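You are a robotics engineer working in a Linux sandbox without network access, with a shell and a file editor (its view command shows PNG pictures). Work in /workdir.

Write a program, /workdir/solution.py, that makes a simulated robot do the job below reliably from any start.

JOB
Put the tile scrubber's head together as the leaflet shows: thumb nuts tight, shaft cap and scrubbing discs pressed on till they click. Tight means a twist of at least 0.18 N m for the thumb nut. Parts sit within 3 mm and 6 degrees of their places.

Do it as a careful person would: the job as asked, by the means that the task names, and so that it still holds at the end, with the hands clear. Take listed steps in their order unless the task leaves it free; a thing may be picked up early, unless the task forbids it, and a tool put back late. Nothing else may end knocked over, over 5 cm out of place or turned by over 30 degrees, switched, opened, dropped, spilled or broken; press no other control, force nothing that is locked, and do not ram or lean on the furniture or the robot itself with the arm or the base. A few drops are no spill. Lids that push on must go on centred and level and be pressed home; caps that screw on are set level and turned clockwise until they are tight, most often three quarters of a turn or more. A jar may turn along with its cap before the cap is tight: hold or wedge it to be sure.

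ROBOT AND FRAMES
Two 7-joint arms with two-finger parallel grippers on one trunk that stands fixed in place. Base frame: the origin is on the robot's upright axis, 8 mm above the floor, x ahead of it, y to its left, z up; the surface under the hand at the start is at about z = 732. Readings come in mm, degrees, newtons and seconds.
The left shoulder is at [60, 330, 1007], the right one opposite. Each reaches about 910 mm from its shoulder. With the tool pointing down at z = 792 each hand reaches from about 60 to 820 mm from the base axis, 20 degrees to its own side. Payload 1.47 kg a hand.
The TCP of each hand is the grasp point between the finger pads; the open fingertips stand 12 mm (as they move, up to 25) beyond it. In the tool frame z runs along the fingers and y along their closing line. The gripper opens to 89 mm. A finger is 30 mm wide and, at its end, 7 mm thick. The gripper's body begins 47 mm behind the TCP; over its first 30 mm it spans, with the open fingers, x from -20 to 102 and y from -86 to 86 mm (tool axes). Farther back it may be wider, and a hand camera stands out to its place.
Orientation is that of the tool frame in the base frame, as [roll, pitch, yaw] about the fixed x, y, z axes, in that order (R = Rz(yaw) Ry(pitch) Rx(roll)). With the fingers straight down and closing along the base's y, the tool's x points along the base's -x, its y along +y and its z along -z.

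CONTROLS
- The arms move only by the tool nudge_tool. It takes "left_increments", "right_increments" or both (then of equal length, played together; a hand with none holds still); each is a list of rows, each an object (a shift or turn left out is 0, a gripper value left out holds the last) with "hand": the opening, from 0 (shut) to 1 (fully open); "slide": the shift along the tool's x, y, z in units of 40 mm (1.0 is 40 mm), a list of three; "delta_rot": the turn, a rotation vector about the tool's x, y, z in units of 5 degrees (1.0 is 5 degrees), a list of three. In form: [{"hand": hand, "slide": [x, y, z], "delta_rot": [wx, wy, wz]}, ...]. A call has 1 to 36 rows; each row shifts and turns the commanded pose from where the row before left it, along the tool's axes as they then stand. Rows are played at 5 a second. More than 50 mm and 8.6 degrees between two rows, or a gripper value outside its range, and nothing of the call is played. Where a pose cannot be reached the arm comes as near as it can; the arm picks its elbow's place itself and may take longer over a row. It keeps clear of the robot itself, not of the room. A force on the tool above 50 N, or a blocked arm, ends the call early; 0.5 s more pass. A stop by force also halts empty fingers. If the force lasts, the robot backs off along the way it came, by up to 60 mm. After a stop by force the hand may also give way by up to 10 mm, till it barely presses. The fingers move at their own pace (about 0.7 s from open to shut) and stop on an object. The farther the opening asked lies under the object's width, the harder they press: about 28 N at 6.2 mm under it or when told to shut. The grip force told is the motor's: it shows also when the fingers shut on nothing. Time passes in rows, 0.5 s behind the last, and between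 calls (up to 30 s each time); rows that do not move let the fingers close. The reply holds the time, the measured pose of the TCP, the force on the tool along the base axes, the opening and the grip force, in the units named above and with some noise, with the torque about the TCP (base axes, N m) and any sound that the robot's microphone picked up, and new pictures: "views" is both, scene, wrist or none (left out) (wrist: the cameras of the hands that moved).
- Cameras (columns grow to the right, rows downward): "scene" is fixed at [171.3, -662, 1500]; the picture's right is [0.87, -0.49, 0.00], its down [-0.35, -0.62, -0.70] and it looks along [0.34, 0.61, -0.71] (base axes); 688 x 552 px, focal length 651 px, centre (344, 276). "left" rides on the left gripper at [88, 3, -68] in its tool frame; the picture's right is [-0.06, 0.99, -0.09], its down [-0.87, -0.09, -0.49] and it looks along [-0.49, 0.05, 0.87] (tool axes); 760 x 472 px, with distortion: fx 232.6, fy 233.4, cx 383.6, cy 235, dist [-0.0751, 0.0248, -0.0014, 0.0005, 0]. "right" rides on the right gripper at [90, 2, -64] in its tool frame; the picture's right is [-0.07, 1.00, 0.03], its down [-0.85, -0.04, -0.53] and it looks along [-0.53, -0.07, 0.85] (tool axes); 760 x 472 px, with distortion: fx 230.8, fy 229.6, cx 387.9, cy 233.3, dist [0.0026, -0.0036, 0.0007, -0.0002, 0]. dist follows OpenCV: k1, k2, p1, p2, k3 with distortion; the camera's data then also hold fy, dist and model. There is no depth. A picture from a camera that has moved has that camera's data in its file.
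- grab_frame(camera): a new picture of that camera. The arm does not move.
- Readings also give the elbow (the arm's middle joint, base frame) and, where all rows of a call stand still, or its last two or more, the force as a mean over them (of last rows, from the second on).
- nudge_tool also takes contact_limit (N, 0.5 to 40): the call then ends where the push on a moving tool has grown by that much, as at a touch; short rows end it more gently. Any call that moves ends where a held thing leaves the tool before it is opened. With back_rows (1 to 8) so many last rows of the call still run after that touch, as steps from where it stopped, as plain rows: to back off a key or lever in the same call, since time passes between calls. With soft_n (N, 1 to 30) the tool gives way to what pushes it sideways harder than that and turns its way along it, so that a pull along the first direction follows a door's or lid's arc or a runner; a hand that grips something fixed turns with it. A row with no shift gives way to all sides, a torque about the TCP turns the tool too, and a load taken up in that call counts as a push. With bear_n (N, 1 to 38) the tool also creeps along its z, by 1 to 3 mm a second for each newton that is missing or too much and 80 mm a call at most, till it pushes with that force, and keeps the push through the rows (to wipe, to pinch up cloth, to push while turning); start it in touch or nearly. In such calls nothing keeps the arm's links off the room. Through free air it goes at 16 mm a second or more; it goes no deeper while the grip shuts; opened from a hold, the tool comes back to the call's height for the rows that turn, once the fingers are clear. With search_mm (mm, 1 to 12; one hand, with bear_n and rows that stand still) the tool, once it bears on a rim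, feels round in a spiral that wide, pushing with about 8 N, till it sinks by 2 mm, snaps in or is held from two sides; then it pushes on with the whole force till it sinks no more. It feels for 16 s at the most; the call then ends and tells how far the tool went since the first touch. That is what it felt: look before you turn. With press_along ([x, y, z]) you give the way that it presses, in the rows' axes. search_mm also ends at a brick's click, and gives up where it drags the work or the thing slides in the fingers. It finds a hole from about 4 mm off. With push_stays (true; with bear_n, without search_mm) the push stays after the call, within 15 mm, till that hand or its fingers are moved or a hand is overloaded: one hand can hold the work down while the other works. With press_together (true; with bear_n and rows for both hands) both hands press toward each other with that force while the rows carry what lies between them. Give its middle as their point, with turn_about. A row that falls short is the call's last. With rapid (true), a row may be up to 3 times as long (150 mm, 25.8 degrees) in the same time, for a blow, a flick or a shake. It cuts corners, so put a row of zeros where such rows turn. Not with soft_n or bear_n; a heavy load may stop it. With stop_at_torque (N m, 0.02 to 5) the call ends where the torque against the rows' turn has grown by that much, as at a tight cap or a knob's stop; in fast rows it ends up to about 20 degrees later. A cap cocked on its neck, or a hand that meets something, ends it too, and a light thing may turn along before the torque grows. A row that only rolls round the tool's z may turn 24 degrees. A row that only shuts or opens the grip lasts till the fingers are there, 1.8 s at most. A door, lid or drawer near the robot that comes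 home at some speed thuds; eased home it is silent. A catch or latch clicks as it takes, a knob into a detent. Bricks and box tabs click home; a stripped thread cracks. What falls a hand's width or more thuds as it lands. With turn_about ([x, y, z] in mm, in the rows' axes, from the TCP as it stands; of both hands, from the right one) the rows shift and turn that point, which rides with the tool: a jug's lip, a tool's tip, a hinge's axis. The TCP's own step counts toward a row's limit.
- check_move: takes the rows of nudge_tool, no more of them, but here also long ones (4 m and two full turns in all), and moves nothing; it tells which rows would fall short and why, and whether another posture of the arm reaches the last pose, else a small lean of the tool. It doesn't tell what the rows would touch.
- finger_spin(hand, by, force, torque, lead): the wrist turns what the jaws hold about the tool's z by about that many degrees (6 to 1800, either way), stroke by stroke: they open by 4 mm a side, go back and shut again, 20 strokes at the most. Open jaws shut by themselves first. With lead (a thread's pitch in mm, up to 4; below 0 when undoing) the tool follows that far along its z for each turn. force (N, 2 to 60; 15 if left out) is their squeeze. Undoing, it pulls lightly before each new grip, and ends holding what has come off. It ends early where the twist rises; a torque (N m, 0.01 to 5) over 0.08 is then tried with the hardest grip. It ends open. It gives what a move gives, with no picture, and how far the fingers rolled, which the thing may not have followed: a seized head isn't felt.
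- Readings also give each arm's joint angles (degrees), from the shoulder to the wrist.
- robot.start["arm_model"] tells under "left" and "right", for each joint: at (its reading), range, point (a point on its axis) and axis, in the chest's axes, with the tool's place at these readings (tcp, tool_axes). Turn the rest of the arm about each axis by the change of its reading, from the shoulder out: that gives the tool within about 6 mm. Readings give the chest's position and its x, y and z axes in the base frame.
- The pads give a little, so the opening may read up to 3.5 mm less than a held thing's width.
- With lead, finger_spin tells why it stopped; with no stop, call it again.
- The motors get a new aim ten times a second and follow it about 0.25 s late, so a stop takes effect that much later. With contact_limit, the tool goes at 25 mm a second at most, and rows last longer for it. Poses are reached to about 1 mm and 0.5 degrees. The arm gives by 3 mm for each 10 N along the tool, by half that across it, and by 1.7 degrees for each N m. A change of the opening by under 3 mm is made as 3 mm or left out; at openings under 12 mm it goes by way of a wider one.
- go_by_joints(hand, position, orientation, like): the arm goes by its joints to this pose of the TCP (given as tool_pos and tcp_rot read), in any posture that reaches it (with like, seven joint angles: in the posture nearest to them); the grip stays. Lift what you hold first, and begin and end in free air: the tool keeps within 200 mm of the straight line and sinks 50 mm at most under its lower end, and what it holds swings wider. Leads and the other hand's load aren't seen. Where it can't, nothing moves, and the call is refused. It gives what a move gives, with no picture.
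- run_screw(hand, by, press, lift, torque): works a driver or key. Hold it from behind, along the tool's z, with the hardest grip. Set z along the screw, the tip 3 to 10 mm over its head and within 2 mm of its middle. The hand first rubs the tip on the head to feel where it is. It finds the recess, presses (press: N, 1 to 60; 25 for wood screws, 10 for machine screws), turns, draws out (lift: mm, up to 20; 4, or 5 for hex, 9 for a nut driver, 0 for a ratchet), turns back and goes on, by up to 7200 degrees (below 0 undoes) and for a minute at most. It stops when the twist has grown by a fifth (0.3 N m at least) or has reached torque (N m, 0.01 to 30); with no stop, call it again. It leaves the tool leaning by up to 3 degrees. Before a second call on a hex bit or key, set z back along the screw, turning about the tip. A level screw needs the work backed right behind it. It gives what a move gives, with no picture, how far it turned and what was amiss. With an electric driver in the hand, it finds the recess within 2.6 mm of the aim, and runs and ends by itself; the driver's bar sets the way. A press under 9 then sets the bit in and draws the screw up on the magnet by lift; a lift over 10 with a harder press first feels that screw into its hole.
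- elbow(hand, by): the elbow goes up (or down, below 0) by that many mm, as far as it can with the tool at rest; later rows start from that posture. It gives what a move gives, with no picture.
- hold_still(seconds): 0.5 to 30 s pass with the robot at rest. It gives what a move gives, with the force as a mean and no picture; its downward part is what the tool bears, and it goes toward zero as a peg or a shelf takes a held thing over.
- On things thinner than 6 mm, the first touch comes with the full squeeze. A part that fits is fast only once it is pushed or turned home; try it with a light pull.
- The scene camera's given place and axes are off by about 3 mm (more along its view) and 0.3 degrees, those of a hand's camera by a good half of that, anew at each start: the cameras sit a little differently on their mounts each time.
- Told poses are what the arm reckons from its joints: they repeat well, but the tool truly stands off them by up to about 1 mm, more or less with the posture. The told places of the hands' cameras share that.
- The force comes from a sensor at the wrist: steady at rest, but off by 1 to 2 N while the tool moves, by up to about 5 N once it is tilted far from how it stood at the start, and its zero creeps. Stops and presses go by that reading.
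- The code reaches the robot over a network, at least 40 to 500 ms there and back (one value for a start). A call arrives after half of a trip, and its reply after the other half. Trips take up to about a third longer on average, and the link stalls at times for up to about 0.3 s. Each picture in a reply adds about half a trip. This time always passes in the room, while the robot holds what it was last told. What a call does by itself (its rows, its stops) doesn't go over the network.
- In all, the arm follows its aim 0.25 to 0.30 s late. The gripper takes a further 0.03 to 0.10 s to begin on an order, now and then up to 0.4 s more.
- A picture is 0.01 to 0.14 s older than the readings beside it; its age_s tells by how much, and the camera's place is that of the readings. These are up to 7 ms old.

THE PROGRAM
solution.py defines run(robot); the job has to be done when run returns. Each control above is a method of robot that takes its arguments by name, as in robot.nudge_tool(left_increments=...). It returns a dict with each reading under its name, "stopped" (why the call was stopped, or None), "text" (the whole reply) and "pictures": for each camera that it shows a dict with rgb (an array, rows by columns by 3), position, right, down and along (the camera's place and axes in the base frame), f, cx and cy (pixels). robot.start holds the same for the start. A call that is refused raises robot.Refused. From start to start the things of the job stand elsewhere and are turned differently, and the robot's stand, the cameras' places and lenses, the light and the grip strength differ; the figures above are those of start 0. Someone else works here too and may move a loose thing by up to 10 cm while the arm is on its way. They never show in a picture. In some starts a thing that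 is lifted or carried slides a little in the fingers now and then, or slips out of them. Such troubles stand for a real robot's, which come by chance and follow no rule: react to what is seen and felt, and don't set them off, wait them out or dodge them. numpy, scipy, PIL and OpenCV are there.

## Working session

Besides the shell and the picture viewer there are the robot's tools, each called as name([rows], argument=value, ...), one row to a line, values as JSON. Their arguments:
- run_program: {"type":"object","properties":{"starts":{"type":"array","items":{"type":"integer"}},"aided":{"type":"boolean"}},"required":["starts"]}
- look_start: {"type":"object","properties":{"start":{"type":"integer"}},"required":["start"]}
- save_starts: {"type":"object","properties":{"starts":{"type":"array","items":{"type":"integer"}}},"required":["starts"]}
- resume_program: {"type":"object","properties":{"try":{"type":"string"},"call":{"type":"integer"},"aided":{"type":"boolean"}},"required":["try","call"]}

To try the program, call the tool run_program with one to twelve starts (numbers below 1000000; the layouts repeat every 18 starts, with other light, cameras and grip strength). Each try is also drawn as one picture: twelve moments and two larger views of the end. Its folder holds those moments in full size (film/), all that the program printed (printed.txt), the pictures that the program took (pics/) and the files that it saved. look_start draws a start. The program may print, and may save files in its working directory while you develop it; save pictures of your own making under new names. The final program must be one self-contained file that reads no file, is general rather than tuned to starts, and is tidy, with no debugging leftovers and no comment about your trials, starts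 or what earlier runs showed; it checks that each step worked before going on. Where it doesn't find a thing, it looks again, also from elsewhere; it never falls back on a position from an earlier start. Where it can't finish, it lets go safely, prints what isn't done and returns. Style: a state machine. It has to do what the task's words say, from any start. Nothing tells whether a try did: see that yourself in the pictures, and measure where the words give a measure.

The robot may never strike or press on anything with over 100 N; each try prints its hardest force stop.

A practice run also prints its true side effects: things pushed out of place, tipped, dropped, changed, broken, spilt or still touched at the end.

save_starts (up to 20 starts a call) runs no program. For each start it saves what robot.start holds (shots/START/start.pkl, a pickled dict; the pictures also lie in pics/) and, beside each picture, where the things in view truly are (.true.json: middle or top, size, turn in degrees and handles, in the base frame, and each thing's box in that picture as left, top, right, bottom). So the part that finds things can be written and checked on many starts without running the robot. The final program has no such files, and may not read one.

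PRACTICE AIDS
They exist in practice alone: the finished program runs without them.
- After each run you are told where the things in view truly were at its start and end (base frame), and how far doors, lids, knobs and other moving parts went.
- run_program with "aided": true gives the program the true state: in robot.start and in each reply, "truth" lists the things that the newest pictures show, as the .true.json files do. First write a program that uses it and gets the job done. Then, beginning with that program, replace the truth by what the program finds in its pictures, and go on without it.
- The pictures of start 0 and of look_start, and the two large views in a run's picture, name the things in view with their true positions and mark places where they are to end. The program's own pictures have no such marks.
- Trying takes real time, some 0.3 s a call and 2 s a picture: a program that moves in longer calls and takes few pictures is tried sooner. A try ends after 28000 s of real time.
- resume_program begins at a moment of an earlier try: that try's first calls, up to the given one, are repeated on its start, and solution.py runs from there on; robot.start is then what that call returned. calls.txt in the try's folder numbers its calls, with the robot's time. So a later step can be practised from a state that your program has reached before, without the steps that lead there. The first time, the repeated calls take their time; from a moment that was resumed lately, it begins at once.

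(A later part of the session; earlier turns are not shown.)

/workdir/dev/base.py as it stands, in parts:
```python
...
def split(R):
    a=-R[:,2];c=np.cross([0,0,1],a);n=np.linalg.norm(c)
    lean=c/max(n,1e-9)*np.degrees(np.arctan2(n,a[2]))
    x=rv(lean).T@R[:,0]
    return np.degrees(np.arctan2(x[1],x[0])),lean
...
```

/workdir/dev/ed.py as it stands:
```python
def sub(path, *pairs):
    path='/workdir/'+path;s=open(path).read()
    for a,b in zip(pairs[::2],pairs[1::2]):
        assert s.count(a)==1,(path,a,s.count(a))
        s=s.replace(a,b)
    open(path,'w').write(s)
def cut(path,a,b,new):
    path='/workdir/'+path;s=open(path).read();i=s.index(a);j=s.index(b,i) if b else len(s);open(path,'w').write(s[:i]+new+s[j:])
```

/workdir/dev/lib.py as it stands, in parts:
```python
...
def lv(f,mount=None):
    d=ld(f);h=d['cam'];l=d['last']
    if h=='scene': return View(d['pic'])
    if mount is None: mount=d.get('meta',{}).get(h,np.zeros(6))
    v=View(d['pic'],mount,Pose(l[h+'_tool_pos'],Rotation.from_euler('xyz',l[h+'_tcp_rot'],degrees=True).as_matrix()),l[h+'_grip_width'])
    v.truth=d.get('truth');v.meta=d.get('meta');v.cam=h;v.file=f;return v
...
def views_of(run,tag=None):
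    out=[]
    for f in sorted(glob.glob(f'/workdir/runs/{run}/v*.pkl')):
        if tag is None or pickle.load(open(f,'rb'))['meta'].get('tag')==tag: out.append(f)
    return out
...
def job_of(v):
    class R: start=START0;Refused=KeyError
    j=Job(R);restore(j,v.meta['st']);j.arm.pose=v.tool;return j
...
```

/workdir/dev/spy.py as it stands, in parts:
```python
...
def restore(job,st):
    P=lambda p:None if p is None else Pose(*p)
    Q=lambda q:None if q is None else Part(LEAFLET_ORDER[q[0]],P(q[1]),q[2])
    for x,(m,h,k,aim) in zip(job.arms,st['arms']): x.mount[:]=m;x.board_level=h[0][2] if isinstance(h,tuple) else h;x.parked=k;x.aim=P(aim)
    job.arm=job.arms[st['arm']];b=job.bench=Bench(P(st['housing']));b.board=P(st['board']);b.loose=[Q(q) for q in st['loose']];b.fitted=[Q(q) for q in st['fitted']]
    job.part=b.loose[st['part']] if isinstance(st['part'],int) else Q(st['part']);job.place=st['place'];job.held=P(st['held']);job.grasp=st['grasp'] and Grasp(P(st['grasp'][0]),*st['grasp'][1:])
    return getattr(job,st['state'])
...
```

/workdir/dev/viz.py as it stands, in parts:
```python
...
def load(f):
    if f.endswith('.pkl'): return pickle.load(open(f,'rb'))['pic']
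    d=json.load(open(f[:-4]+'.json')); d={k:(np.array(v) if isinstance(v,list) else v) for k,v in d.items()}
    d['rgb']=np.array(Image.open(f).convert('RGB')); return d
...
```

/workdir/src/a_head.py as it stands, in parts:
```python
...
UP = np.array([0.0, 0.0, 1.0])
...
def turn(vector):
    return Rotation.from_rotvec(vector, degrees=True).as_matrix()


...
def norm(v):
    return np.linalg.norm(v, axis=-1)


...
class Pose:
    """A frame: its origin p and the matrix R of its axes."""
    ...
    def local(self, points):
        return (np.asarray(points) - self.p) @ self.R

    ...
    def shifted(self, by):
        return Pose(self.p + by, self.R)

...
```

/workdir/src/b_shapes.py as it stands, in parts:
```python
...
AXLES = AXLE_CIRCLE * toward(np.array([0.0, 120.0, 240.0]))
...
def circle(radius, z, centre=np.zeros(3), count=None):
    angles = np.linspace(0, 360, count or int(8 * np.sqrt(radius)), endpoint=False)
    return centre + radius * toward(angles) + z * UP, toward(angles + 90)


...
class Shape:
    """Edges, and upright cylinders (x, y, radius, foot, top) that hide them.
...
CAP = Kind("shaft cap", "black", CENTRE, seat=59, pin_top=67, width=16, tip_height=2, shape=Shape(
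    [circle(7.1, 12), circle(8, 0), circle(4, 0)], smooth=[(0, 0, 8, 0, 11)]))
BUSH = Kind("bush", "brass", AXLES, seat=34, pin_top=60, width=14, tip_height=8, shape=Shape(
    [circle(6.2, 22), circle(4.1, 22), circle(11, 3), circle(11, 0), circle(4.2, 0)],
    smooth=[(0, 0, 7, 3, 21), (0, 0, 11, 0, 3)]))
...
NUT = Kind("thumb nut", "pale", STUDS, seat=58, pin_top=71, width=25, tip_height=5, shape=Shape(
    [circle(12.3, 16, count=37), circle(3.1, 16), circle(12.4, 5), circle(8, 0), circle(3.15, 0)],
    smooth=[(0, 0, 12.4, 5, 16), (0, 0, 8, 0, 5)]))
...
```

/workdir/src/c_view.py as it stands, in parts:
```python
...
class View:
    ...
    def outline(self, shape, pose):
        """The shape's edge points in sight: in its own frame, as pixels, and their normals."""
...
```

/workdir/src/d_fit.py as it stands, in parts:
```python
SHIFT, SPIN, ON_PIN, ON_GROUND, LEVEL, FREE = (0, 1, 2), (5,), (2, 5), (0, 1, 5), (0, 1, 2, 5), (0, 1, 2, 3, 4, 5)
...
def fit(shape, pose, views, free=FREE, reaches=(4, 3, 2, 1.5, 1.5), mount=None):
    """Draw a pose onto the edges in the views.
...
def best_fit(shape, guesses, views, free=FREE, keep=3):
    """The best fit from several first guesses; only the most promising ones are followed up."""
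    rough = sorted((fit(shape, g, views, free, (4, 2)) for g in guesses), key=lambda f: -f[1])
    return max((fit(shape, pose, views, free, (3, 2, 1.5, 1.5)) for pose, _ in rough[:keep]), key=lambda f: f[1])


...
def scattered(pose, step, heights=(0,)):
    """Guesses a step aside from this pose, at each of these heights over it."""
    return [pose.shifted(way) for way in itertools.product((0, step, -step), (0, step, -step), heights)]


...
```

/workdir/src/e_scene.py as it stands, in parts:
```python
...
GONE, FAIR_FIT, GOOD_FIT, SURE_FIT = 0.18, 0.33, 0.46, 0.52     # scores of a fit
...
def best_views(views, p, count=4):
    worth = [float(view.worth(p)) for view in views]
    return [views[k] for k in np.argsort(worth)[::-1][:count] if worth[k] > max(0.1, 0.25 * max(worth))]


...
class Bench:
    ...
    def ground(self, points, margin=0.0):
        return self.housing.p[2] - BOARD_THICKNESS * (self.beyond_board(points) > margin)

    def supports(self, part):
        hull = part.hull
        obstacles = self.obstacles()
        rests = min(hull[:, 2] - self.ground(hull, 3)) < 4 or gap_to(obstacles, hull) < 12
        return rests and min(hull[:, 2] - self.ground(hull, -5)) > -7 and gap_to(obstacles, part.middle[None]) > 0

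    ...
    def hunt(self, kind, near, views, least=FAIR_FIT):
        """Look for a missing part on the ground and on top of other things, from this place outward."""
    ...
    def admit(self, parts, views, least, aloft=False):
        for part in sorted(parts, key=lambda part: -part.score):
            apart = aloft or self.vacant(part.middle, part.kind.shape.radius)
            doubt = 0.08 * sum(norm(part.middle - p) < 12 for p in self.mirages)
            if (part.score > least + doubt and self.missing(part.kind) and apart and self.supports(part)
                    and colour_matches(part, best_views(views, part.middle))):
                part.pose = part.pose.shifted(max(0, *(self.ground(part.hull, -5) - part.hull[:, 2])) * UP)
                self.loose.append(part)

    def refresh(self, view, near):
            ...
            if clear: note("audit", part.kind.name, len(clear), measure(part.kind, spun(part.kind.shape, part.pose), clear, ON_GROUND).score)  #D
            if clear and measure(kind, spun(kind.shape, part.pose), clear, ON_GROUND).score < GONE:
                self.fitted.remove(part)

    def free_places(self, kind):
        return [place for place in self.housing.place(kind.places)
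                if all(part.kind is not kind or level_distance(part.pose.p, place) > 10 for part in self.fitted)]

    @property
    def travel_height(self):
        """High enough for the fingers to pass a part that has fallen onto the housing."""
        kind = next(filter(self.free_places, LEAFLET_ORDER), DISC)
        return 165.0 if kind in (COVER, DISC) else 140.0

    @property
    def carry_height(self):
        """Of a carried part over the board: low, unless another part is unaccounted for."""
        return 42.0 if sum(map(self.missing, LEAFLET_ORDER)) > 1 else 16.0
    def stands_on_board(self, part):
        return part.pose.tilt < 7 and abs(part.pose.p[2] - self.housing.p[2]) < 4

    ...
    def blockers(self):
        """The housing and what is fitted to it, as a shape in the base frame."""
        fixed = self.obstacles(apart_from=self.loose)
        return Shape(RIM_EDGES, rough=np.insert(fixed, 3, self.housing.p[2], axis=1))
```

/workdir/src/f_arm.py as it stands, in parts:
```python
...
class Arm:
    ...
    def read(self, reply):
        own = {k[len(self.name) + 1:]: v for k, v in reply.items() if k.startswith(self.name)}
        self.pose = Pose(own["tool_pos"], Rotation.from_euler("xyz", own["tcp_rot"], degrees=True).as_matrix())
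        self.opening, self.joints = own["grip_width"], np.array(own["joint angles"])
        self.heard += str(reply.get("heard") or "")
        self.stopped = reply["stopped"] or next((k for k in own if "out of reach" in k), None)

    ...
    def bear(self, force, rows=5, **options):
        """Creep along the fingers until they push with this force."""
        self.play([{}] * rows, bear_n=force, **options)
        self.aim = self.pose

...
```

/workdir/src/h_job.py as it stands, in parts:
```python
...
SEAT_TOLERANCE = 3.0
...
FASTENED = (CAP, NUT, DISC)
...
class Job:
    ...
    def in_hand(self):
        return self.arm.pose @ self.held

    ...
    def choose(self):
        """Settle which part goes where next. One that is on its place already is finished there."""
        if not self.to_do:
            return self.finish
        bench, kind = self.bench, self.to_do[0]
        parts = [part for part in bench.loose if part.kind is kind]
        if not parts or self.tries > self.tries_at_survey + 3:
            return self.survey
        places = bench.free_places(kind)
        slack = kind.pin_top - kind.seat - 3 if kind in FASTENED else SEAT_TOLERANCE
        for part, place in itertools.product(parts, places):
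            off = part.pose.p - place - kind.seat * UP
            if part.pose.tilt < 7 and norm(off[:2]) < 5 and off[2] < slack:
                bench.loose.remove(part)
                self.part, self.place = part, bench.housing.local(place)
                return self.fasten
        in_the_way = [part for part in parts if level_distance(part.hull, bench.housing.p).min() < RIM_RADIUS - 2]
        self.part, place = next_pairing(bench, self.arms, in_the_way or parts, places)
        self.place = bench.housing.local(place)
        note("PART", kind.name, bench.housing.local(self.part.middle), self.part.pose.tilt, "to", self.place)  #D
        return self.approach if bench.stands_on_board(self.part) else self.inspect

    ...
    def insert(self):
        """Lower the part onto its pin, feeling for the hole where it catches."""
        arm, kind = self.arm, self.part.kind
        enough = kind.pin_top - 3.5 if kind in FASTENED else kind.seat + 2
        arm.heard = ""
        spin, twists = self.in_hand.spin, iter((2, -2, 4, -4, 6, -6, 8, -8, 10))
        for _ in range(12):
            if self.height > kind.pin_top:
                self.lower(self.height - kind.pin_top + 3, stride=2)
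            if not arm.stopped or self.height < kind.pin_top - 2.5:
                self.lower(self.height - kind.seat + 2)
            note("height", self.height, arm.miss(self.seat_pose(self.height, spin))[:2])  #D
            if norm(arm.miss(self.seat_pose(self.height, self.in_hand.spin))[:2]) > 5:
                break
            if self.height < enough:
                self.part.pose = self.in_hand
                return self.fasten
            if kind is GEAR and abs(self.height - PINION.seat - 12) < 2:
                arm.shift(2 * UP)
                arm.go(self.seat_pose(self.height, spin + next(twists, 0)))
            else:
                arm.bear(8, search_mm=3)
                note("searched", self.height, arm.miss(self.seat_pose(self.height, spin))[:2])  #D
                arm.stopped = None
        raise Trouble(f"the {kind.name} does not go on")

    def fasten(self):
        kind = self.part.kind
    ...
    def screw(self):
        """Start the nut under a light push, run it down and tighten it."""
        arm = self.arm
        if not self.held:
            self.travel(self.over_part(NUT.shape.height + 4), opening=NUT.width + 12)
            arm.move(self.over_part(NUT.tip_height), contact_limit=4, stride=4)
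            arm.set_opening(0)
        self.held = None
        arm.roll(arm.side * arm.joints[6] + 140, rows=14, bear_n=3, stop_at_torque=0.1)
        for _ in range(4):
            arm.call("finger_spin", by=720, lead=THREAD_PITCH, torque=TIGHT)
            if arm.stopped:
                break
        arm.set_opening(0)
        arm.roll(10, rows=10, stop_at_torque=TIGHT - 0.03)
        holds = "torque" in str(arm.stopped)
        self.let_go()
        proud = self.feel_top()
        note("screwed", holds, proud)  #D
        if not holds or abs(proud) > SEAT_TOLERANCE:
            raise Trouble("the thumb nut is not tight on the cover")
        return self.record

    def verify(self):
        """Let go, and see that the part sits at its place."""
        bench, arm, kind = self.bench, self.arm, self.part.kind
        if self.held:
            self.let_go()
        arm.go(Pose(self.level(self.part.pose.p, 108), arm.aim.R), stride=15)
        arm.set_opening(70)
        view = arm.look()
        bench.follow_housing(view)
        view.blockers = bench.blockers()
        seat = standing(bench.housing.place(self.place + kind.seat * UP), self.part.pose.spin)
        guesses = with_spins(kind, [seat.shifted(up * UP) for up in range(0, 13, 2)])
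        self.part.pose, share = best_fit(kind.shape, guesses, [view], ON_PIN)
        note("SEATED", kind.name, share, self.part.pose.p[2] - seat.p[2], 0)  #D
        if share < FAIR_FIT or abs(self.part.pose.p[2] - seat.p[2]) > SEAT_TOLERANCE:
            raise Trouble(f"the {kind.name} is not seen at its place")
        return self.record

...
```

View /workdir/m.png

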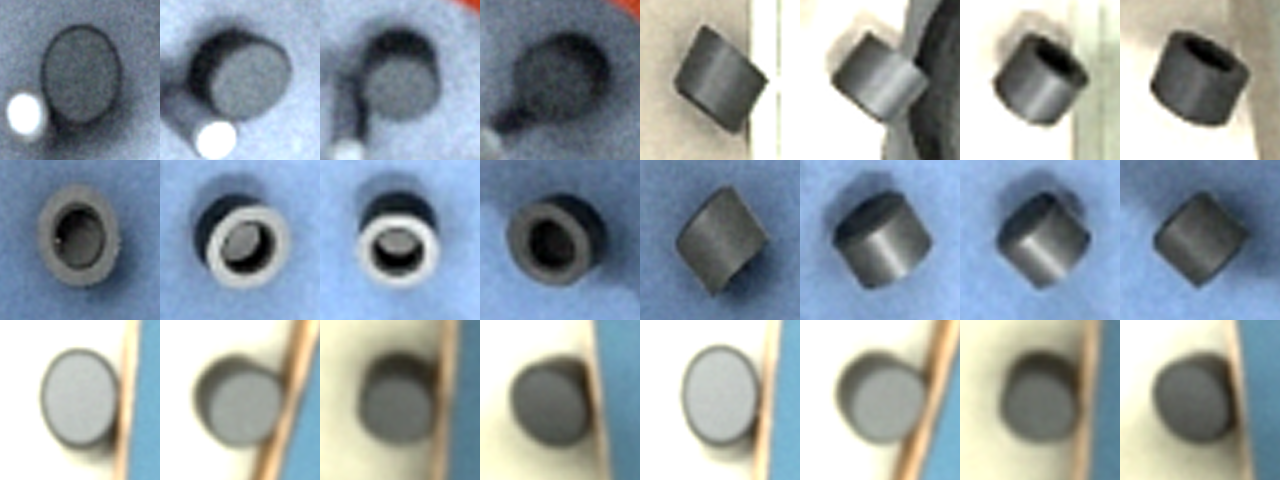

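```bash
cd /workdir && python3 - <<'P'
exec(open('dev/ed.py').read())
sub('src/e_scene.py',
"""        hull = part.hull
        obstacles = self.obstacles()
""",
'''        """Whether the part can rest where it is seen."""
        if self.place_under(part) is not None:
            return part.score > GOOD_FIT
        hull, obstacles = part.hull, self.obstacles()
''',
"""                part.pose = part.pose.shifted(max(0, *(self.ground(part.hull, -5) - part.hull[:, 2])) * UP)
                self.loose.append(part)
""",
'''                part.pose = self.way_up(part, best_views(views, part.middle))
                self.loose.append(part)

    def above_ground(self, shape, pose):
        hull = pose.place(shape.hull)
        return pose.shifted(max(0, *(self.ground(hull, -5) - hull[:, 2])) * UP)

    def way_up(self, part, views):
        """The part's pose. A cap or a nut looks much alike both ways up: the way that explains more edges wins."""
        shape = part.kind.shape

        def explained(guess):
            guesses = scattered(self.above_ground(shape, guess), 2)
            pose, share = best_fit(shape, guesses, views, ON_GROUND)
            return (share - FAIR_FIT) * sum(len(view.outline(shape, pose)[0]) for view in views), pose

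        if part.kind in (CAP, NUT) and self.place_under(part) is None:
            edges, flipped = explained(part.pose @ Pose(2 * shape.middle, turn([180, 0, 0])))
            note("way up", part.kind.name, part.pose.tilt, explained(part.pose)[0], edges)  #D
            if edges > explained(part.pose)[0]:
                return flipped
        return self.above_ground(shape, part.pose)
''',
"""    @property
    def travel_height(self):""",
'''    def place_under(self, part):
        """The free place on whose pin this part sits, if any."""
        for place in self.free_places(part.kind):
            off = part.pose.p - place
            if part.pose.tilt < 7 and norm(off[:2]) < 5 and part.kind.seat - 5 < off[2] < part.kind.pin_top:
                return place
        return None

    @property
    def travel_height(self):''')
sub('src/h_job.py',
"""        places = bench.free_places(kind)
        slack = kind.pin_top - kind.seat - 3 if kind in FASTENED else SEAT_TOLERANCE
        for part, place in itertools.product(parts, places):
            off = part.pose.p - place - kind.seat * UP
            if part.pose.tilt < 7 and norm(off[:2]) < 5 and off[2] < slack:
""",
"""        low_enough = kind.pin_top - 3 if kind in FASTENED else kind.seat + SEAT_TOLERANCE
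        for part in parts:
            place = bench.place_under(part)
            if place is not None and part.pose.p[2] - place[2] < low_enough:
""",
"in_the_way or parts, places)","in_the_way or parts, bench.free_places(kind))",
"return self.approach if bench.stands_on_board(self.part) else self.inspect",
"return self.approach if bench.stands_on_board(self.part) and len(self.failed) < 2 else self.inspect",
"""        spin, twists = self.in_hand.spin, iter((2, -2, 4, -4, 6, -6, 8, -8, 10))
        for _ in range(12):
""",
"""        spin, twists, searches = self.in_hand.spin, iter((2, -2, 4, -4, 6, -6, 8, -8, 10)), 0
        for _ in range(12):
""",
"""        enough = kind.pin_top - 3.5 if kind in FASTENED else kind.seat + 2
""","",
"""            if self.height < enough:
""",
"""            if self.height < (kind.pin_top - 3.5 if kind in FASTENED else kind.seat + 2 + 2 * searches):
""",
"""            else:
                arm.bear(8, search_mm=3)
""",
"""            elif searches < 3:
                searches += 1
                arm.bear(8, search_mm=3)
""",
"""                arm.stopped = None
""",
"""                arm.stopped = None
            else:
                break
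""",
"if share < FAIR_FIT or abs(self.part.pose.p[2] - seat.p[2]) > SEAT_TOLERANCE:",
"if share < FAIR_FIT or not -2 * SEAT_TOLERANCE < self.part.pose.p[2] - seat.p[2] < SEAT_TOLERANCE:",
"""        holds = "torque" in str(arm.stopped)
""",
"""        holds = "torque" in str(arm.stopped) and abs(arm.opening - NUT.width) < 4
""",
"if not holds or abs(proud) > SEAT_TOLERANCE:","if not holds or proud > SEAT_TOLERANCE:")
P
cat > dev/t3.py <<'P'
exec(open('dev/lib.py').read())
out=[]
def note(*a):
    if a[0]=='way up': out.append(f"{a[1][-3:]}{a[2]:.0f}:{a[3]:.0f}/{a[4]:.0f}{'*' if a[4]>a[3] else ''}")
for r in sorted(glob.glob(f'runs/{sys.argv[1]}_*')):
    out.clear()
    S=sorted(glob.glob(r+'/s*_*.pkl'));fs=sorted(glob.glob(r+'/v*.pkl'))
    num=lambda f:int(os.path.basename(f)[1:5])
    for s in S:
        if s.endswith(('inspect.pkl','set_down.pkl','retrieve.pkl')) or s==[x for x in S if 'survey' in x][0]:
            nx=[x for x in S if num(x)>num(s)]
            if not nx: continue
            V=[lv(f) for f in fs if num(s)<num(f)<=num(nx[0])]
            if len(V)<4: continue
            j=job_of(V[0]);old=[p.middle for p in j.bench.loose]
            restore(j,pickle.load(open(nx[0],'rb')));b=j.bench
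            for v in V: v.blockers=b.blockers()
            for p in b.loose:
                if p.kind in (CAP,NUT) and all(norm(p.middle-o)>1e-3 for o in old):
                    out.append(s.split('_')[-1][:2]);b.way_up(p,best_views(V,p.middle))
    print(r[5:],' '.join(out),flush=True)
P
(timeout 570 python3 dev/t3.py 01[567] > /tmp/a.txt 2>&1 & timeout 570 python3 dev/t3.py 0[12][90] > /tmp/b.txt 2>&1; wait; cat /tmp/a.txt /tmp/b.txt | cut -c1-520)
```

```text
015_start0 su nut0:96/23 su nut0:87/14 su nut0:91/1 su cap0:30/11 re cap2:30/3 in cap5:43/5 do cap0:64/22
015_start10 su nut0:50/-2 su nut0:58/-4 su cap0:27/4 su nut0:32/3
015_start2 su nut0:61/14 su nut0:58/-1 su nut0:52/9 su cap0:29/10
015_start3 su nut0:46/4 su nut0:38/-0 su nut0:39/-0 su cap0:45/20
015_start4 su nut0:72/-7 su nut0:79/-0 su nut0:91/3 su cap0:58/23 re cap0:22/2 do cap0:50/13
015_start7 su nut0:63/9 su nut0:61/14 su nut0:57/2 su cap0:57/16 re cap0:42/7
016_start10 su nut0:37/7 su cap0:19/0 su nut0:37/3 su nut0:38/-4 re nut178:52/9 in nut179:57/7 in nut178:48/2 in nut179:57/3 in nut178:49/2 in nut179:51/3 in nut179:56/8 in nut178:59/6 in nut179:64/8 in nut178:42/2 in nut179:68/10 in nut178:51/3 in nut178:63/5 in nut178:69/6 in nut179:64/10
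016_start11 su nut0:52/3 su nut0:64/25 su cap0:48/10 su nut1:16/12 re nut0:36/3 in nut12:66/16 do nut0:97/-10 re nut0:56/4
016_start2 su nut0:57/13 su nut0:56/-2 su nut0:51/9 su cap0:28/10 re nut0:81/0 re nut0:82/11 re nut0:83/13
016_start3 su nut0:49/1 su nut0:40/4 su nut0:41/0 su cap0:46/9
016_start4 su nut0:76/1 su nut0:73/-10 su nut0:95/0 su cap0:58/25
016_start7 su nut0:66/4 su nut0:63/10 su nut0:51/4 su cap0:60/17 re nut0:75/-1 re nut0:82/6
017_start1 su nut0:44/5 su nut0:81/8 su nut0:40/-4 su cap0:26/5
017_start12 su nut0:34/4 su nut0:64/13 su cap0:27/14 su nut57:58/4 in nut60:60/-11 do nut0:67/-22
017_start13 su nut0:57/9 su nut0:53/6 su cap0:22/6 su nut20:27/3 in nut23:47/17 do nut0:84/0
017_start14 su nut0:41/3 su nut0:35/3 su nut0:78/4 su cap0:49/17
017_start15 su nut0:94/25 su nut0:52/5 su cap0:27/13 su nut57:73/48 in nut59:116/42 do nut0:100/-14
017_start17 su nut0:56/14 su cap0:20/2 su nut89:35/-1 su nut67:51/13 in nut67:80/-13 do nut0:107/13 in nut89:73/1 do nut0:87/-3
017_start5 su nut0:116/4 su cap0:52/18 su nut0:67/-2 su nut67:53/17 in nut64:87/21 do nut0:107/3
017_start8 su nut0:54/-0 su nut0:103/1 su cap89:33/24 su nut57:36/20 in cap90:84/85* do cap178:57/26 in cap179:55/30 do cap87:75/46 in cap87:75/50 do cap0:64/18 in nut60:44/2 do nut0:76/-17 do nut0:118/9
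017_start9 su nut0:52/-1 su nut0:41/-5 su nut0:109/-10 su cap1:33/15 in cap4:51/10 in cap4:55/8 in cap4:50/10 do cap0:44/2 re cap87:51/27 in cap89:45/27 do cap89:30/21 in cap89:50/31 do cap0:46/4
010_start1 
010_start12 
010_start13 
010_start14 
010_start15 
010_start16 
010_start17 
010_start26 
010_start5 
010_start6 
010_start8 
010_start9 
019_start20 su nut0:57/9 su nut0:54/6 su nut0:62/-2 su cap0:33/8 re cap0:46/8
019_start21 su nut0:49/-4 su nut0:48/-1 su nut0:37/1 su cap0:54/16 re nut0:76/-2 re nut0:76/-0
019_start22 su nut0:57/2 su nut0:65/6 su nut0:45/5 su cap0:41/22 re cap0:29/12
019_start25 su nut0:60/3 su nut0:56/-1 su nut0:46/2 su cap0:48/21 re nut0:78/14 re nut2:52/-14 in nut1:93/0 do nut0:102/-2 re nut0:46/2
019_start28 su nut0:52/-1 su nut0:68/-7 su nut0:34/-8 su cap0:29/8 re cap38:17/20* re cap3:54/10 in cap4:18/5 in cap5:24/2 re cap13:4/0 in nut80:28/20 in cap132:14/6 in cap92:9/9* re cap2:10/1 in cap2:22/-2 in cap92:52/39 do cap0:51/12 re cap0:3/-1 re cap26:4/-1 in cap9:25/-2
019_start29 su nut0:77/-8 su nut0:113/15 su nut0:53/10 su cap0:52/11 re cap1:40/2 in cap1:46/10 do cap0:51/6
019_start34 su nut0:63/4 su nut0:69/5 su nut0:61/-2 su cap0:35/18 in cap4:39/6 do cap0:40/10 re cap5:50/3 in cap3:50/1 do cap0:37/8
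019_start36 su nut0:92/6 su nut0:81/-9 su nut0:80/2 su cap0:22/6 do nut0:44/-2 re nut0:54/3 re nut0:41/0
020_start100 su nut0:59/3 su nut0:79/-5 su cap0:31/12 su nut0:49/-2
020_start101 su nut0:81/-13 su nut0:112/6 su cap0:63/21 su nut0:60/6 do nut0:104/-15 re nut178:101/29 in nut3:16/78* do nut2:14/78* in nut3:15/77* in nut3:13/63*
020_start102 su nut0:60/15 su nut0:73/6 su cap0:33/10 su nut56:43/28 in nut60:84/20 do nut0:95/-20
020_start103 su nut0:40/15 su nut0:36/9 su cap0:20/4 su nut20:24/1 do cap91:33/35* in cap89:30/20 do cap0:45/12 in nut23:59/-14 do nut0:91/-22
020_start104 su nut0:24/10 su nut0:78/-19 su nut0:32/-5 su cap0:41/10
020_start105 su nut0:90/13 su nut0:48/2 su cap0:30/17 su nut56:62/41 in nut58:103/37 do nut0:87/-12
020_start106 su nut0:58/3 su nut0:75/-7 su nut0:54/8 su cap0:34/16 in cap1:52/10 do cap0:57/21
020_start107 su nut0:75/4 su cap0:23/10 su nut88:45/1 su nut68:72/8 in nut67:93/-21 do nut0:106/-3 in nut90:82/4 do nut0:90/-1
020_start108 su nut0:104/28 su nut0:107/5 su nut0:120/25 su cap0:25/15
020_start109 su nut0:45/-9 su nut0:87/1 su nut0:59/-7 su cap0:28/7
020_start110 su nut0:61/7 su nut0:62/-0 su nut0:55/7 su cap0:32/9
020_start111 su nut0:44/2 su nut0:46/-4 su cap0:47/14 su nut0:34/3
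```

```bash
cd /workdir && cat > dev/t3.py <<'P'
exec(open('dev/lib.py').read())
def note(*a): pass
V=[lv(f) for f in views_of('017_start8','inspect')[4:8]];p=job_of(V[0]).part
for r in (4,4.3,4.6,5):
  for ro in (7.6,8):
    sh=Shape([circle(7.1, 12), circle(ro, 0), circle(r, 0)], smooth=[(0, 0, 8, 0.4*(ro<8), 11)]);print(r,ro,round(fit(sh,p.pose,V)[1],2),end='; ')
print()
fs=views_of('020_start111','retrieve')
V=[lv(f) for f in fs[:4]];j=job_of(V[0]);b=j.bench
for v in V: v.blockers=b.blockers()
t=time.time();b.hunt(BUSH,b.housing.place(AXLES[0]),V);p=b.loose[-1];print(p.kind.name,b.housing.local(p.pose.p),p.score,time.time()-t)
P
python3 dev/t3.py; ls runs/020_start101/*retrieve* runs/020_start111/*retrieve* runs/020_start105/s017*; dev/mk $(ls runs/020_start101/*retrieve* | sed -n 2p)
```

```text
4 7.6 0.63; 4 8 0.66; 4.3 7.6 0.68; 4.3 8 0.72; 4.6 7.6 0.7; 4.6 8 0.76; 5 7.6 0.71; 5 8 0.77; 
bush [42.07  1.5  34.13] 0.5952729955145457 4.87335467338562
runs/020_start101/s0146_retrieve.pkl
runs/020_start101/s0387_retrieve.pkl
runs/020_start101/s0420_retrieve.pkl
runs/020_start105/s0173_insert.pkl
runs/020_start111/s0158_retrieve.pkl
1695 solution.py
```

```bash
cd /workdir && sed -i 's/\[circle(7.1, 12), circle(8, 0), circle(4, 0)\]/[circle(7.1, 12), circle(8, 0), circle(4.8, 0)]/' src/b_shapes.py && grep -c "circle(4.8, 0)" src/b_shapes.py && dev/mk runs/020_start101/s0387_retrieve.pkl && sed -n '386,389p' runs/020_start101/calls.txt | cut -c1-200; dev/lg 020_start101 385 388 150
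```

```text
1
1695 solution.py
386 911.9 s nudge_tool
387 913.1 s nudge_tool
388 914.8 s nudge_tool
389 917.4 s go_by_joints
385 t910.7 r n=19 P[598.3,-6.8,863.8] R[64.4] F[0.4,0.2,0.0] Tz0.0 w0.0 { row 11: the held thing left the tool; the commanded pose is now the measured
# TROUBLE the right arm was stopped: stopped in row 11: the held thing left the tool; the commanded pose is now the measured one
# STATE recover
386 t911.9 r n=1 P[597.9,-6.6,863.9] R[64.5] F[0.6,1.2,-0.1] Tz-0.01 w11.8 
387 t913.1 r n=1 P[598.2,-6.3,893.9] R[64.5] F[0.0,0.8,-0.2] Tz0.0 w11.8 
# STATE retrieve
388 t914.8 r n=1 P[598.5,-6.5,933.4] R[64.5] F[0.3,1.1,-0.1] Tz0.01 w11.8 
```

resume_program(try="020_start101", call=387)

```text
start 101: the program ran to its end; ended at 1467 s after 219 calls; force stops 0; side effects: none; picture: runs/021_start101/film.png
truly, at the start (base frame, mm): brass pinion middle [449.0, 58.0, 765.0], turned 163.0 degrees; gear cover middle [637.0, -292.0, 765.0], turned 26.0 degrees; bronze bush middle [562.0, 309.0, 765.0], turned -158.0 degrees; nylon gear middle [637.0, 80.0, 771.0], turned 164.0 degrees; bronze bush middle [472.0, 206.0, 765.0], turned -91.0 degrees; nylon gear middle [561.0, -404.0, 771.0], turned -111.0 degrees; bronze bush middle [765.0, 240.0, 765.0], turned 165.0 degrees; nylon gear middle [492.0, -132.0, 771.0], turned 48.0 degrees; shaft cap middle [532.0, -186.0, 760.0], turned -158.0 degrees; thumb nut middle [589.0, 123.0, 762.0], turned -31.0 degrees; scrubbing disc middle [461.0, -221.0, 769.0], turned -59.0 degrees; thumb nut middle [720.0, 68.0, 762.0], turned -68.0 degrees; scrubbing disc middle [680.0, 253.0, 769.0], turned -75.0 degrees; thumb nut middle [533.0, 239.0, 762.0], turned -103.0 degrees; scrubbing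 disc middle [754.0, 177.0, 769.0], turned -5.0 degrees; scrubber housing middle [647.0, -60.0, 789.0], turned -92.0 degrees
truly, at the end (base frame, mm): gear cover middle [620.0, -59.0, 819.0], turned 29.0 degrees; nylon gear middle [662.0, -60.0, 808.0], turned -72.0 degrees; thumb nut middle [556.0, -57.0, 820.0], turned 6.0 degrees; scrubbing disc middle [598.0, -95.0, 829.0], turned -59.0 degrees; thumb nut middle [651.0, -115.0, 820.0], turned -59.0 degrees; scrubbing disc middle [600.0, -21.0, 829.0], turned -113.0 degrees; thumb nut middle [654.0, -4.0, 820.0], turned -49.0 degrees; scrubbing disc middle [662.0, -60.0, 829.0], turned 135.0 degrees
pick: the thumb nut has moved
inspect: the thumb nut is not where it was seen
```

```bash
cd /workdir; grep "^#" runs/021_start101/log.txt | grep -v "STATE\|costs" | cut -c1-170 | head -50
```

```text
# way up thumb nut 178.55 95.06 25.44
# hunted 9 (0.16, 0, array([-227.,  -25.,   -4.])) (0.11, 0, array([-227.,  -11.,   -4.])) (0.11, 0, array([-246.,  -25.,   -4.])) (0.09, 0, array([-227.,   33.,   -4.]))
# FOUND 4 + 11 missing [] odd [('thumb nut', 179, 0.61)]
# PART thumb nut [-42.79 115.47   8.31] 178.55 to [ 32.   -55.43   0.  ]
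# way up thumb nut 2.86 16.82 68.22
# inspected [-43.09 116.08   8.61] 177.14 0.56
# grasp left (np.float64(-83.77701550351871), array([-2.84, -0.31,  0.  ])) 180 24.8 36.8 [ 0.   0.  19.2]
# close 0.06 [ 2.27 -2.96  0.  ]
# TROUBLE the thumb nut has moved
# PART thumb nut [-43.09 116.08   8.61] 177.14 to [ 32.   -55.43   0.  ]
# inspected [-43.25 100.35  12.84] 64.95 0.09
# way up thumb nut 179.54 77.34 11.96
# hunted 9 (0.1, 0, array([-227.,  -71.,   -4.])) (0.09, 0, array([-228.,   92.,   -4.])) (0.09, 0, array([-228.,   92.,   -4.])) (0.07, 0, array([-229.,  165.,   -4.]))
# TROUBLE the thumb nut is not where it was seen
# PART thumb nut [ 18.13 152.06   8.1 ] 179.54 to [ 32.   -55.43   0.  ]
# way up thumb nut 1.32 11.54 77.03
# inspected [ 18.12 152.24   8.28] 178.68 0.6
# grasp left (np.float64(55.47164356970686), array([-1.24,  0.44,  0.  ])) 180 24.8 36.8 [-0.  -0.  19.2]
# close 0.58 [0.47 0.17 0.  ]
# held [ 1.12  0.01 11.16]
# way up thumb nut 0.0 105.48 -13.72
# hunted 0
# PART thumb nut [-106.15  162.39    8.  ] 0.0 to [ 32.   -55.43   0.  ]
# grasp right (np.float64(0.0), array([0., 0., 0.])) 0.0 25 41 [ 0.   0.  21.7]
# close 0.64 [ 0.26 -0.39  0.  ]
# two views [0.06 0.02 0.  ] free [-0.5   0.06 -0.79]
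# held [ 0.77 -0.01 29.04]
# inhand thumb nut 0.66 [ 0.18  0.09 -0.  ] 0.0 free 0.73 [-1.52  0.02  1.76] [-0.23 -0.05  0.  ]
# housing 0.56 [-0.36 -0.56  0.  ] 0.16
# miss [ 0.41 -0.19 -0.8   0.06 -0.31  0.1 ]
# height 64.0 [-0.09 -0.19]
# screwed True 0.15
# PART scrubbing disc [-154.47 -167.8    15.5 ] 0.0 to [-21.   -36.37   0.  ]
# grasp right (np.float64(15.574648686218046), array([0., 0., 0.])) 0.0 55.6 71.6 [0.   0.   9.06]
# close 0.7 [ 0.12 -0.02  0.  ]
# two views [-0.04  0.15  0.  ] free [-0.3   0.1  -0.45]
# held [ 0.22 -0.03 25.34]
# inhand scrubbing disc 0.68 [-0.92  0.11  0.  ] -0.14 free 0.7 [-0.41  0.07 -0.37] [0.11 0.23 0.  ]
# housing 0.63 [ 0.   -0.34  0.  ] 0.12
# miss [-0.5   0.8  -0.   -0.03  0.1  -0.  ]
# height 61.2 [-0.  1.]
# pressed snap 26 1.35 -0.15
# PART scrubbing disc [ 50.02 313.99  15.5 ] 0.0 to [-21.    36.37   0.  ]
# grasp left (np.float64(-0.386727095780648), array([0., 0., 0.])) 0.0 55.6 71.6 [0.   0.   9.06]
# close 0.75 [-3.63  2.1   0.  ]
# two views [-0.12 -0.07  0.  ] free [-0.57 -0.06 -0.64]
# held [ 0.65  0.03 24.07]
# inhand scrubbing disc 0.56 [ 0.24 -0.05  0.  ] -0.18 free 0.6 [0.01 0.01 0.36] [-0.21  0.39 -0.  ]
# housing 0.48 [-0.06  0.4   0.  ] 0.05
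# miss [-0.26 -0.19 -0.2   0.16 -0.12  0.  ]
```

```bash
cd /workdir && dev/mk
```

```text
1695 solution.py
```

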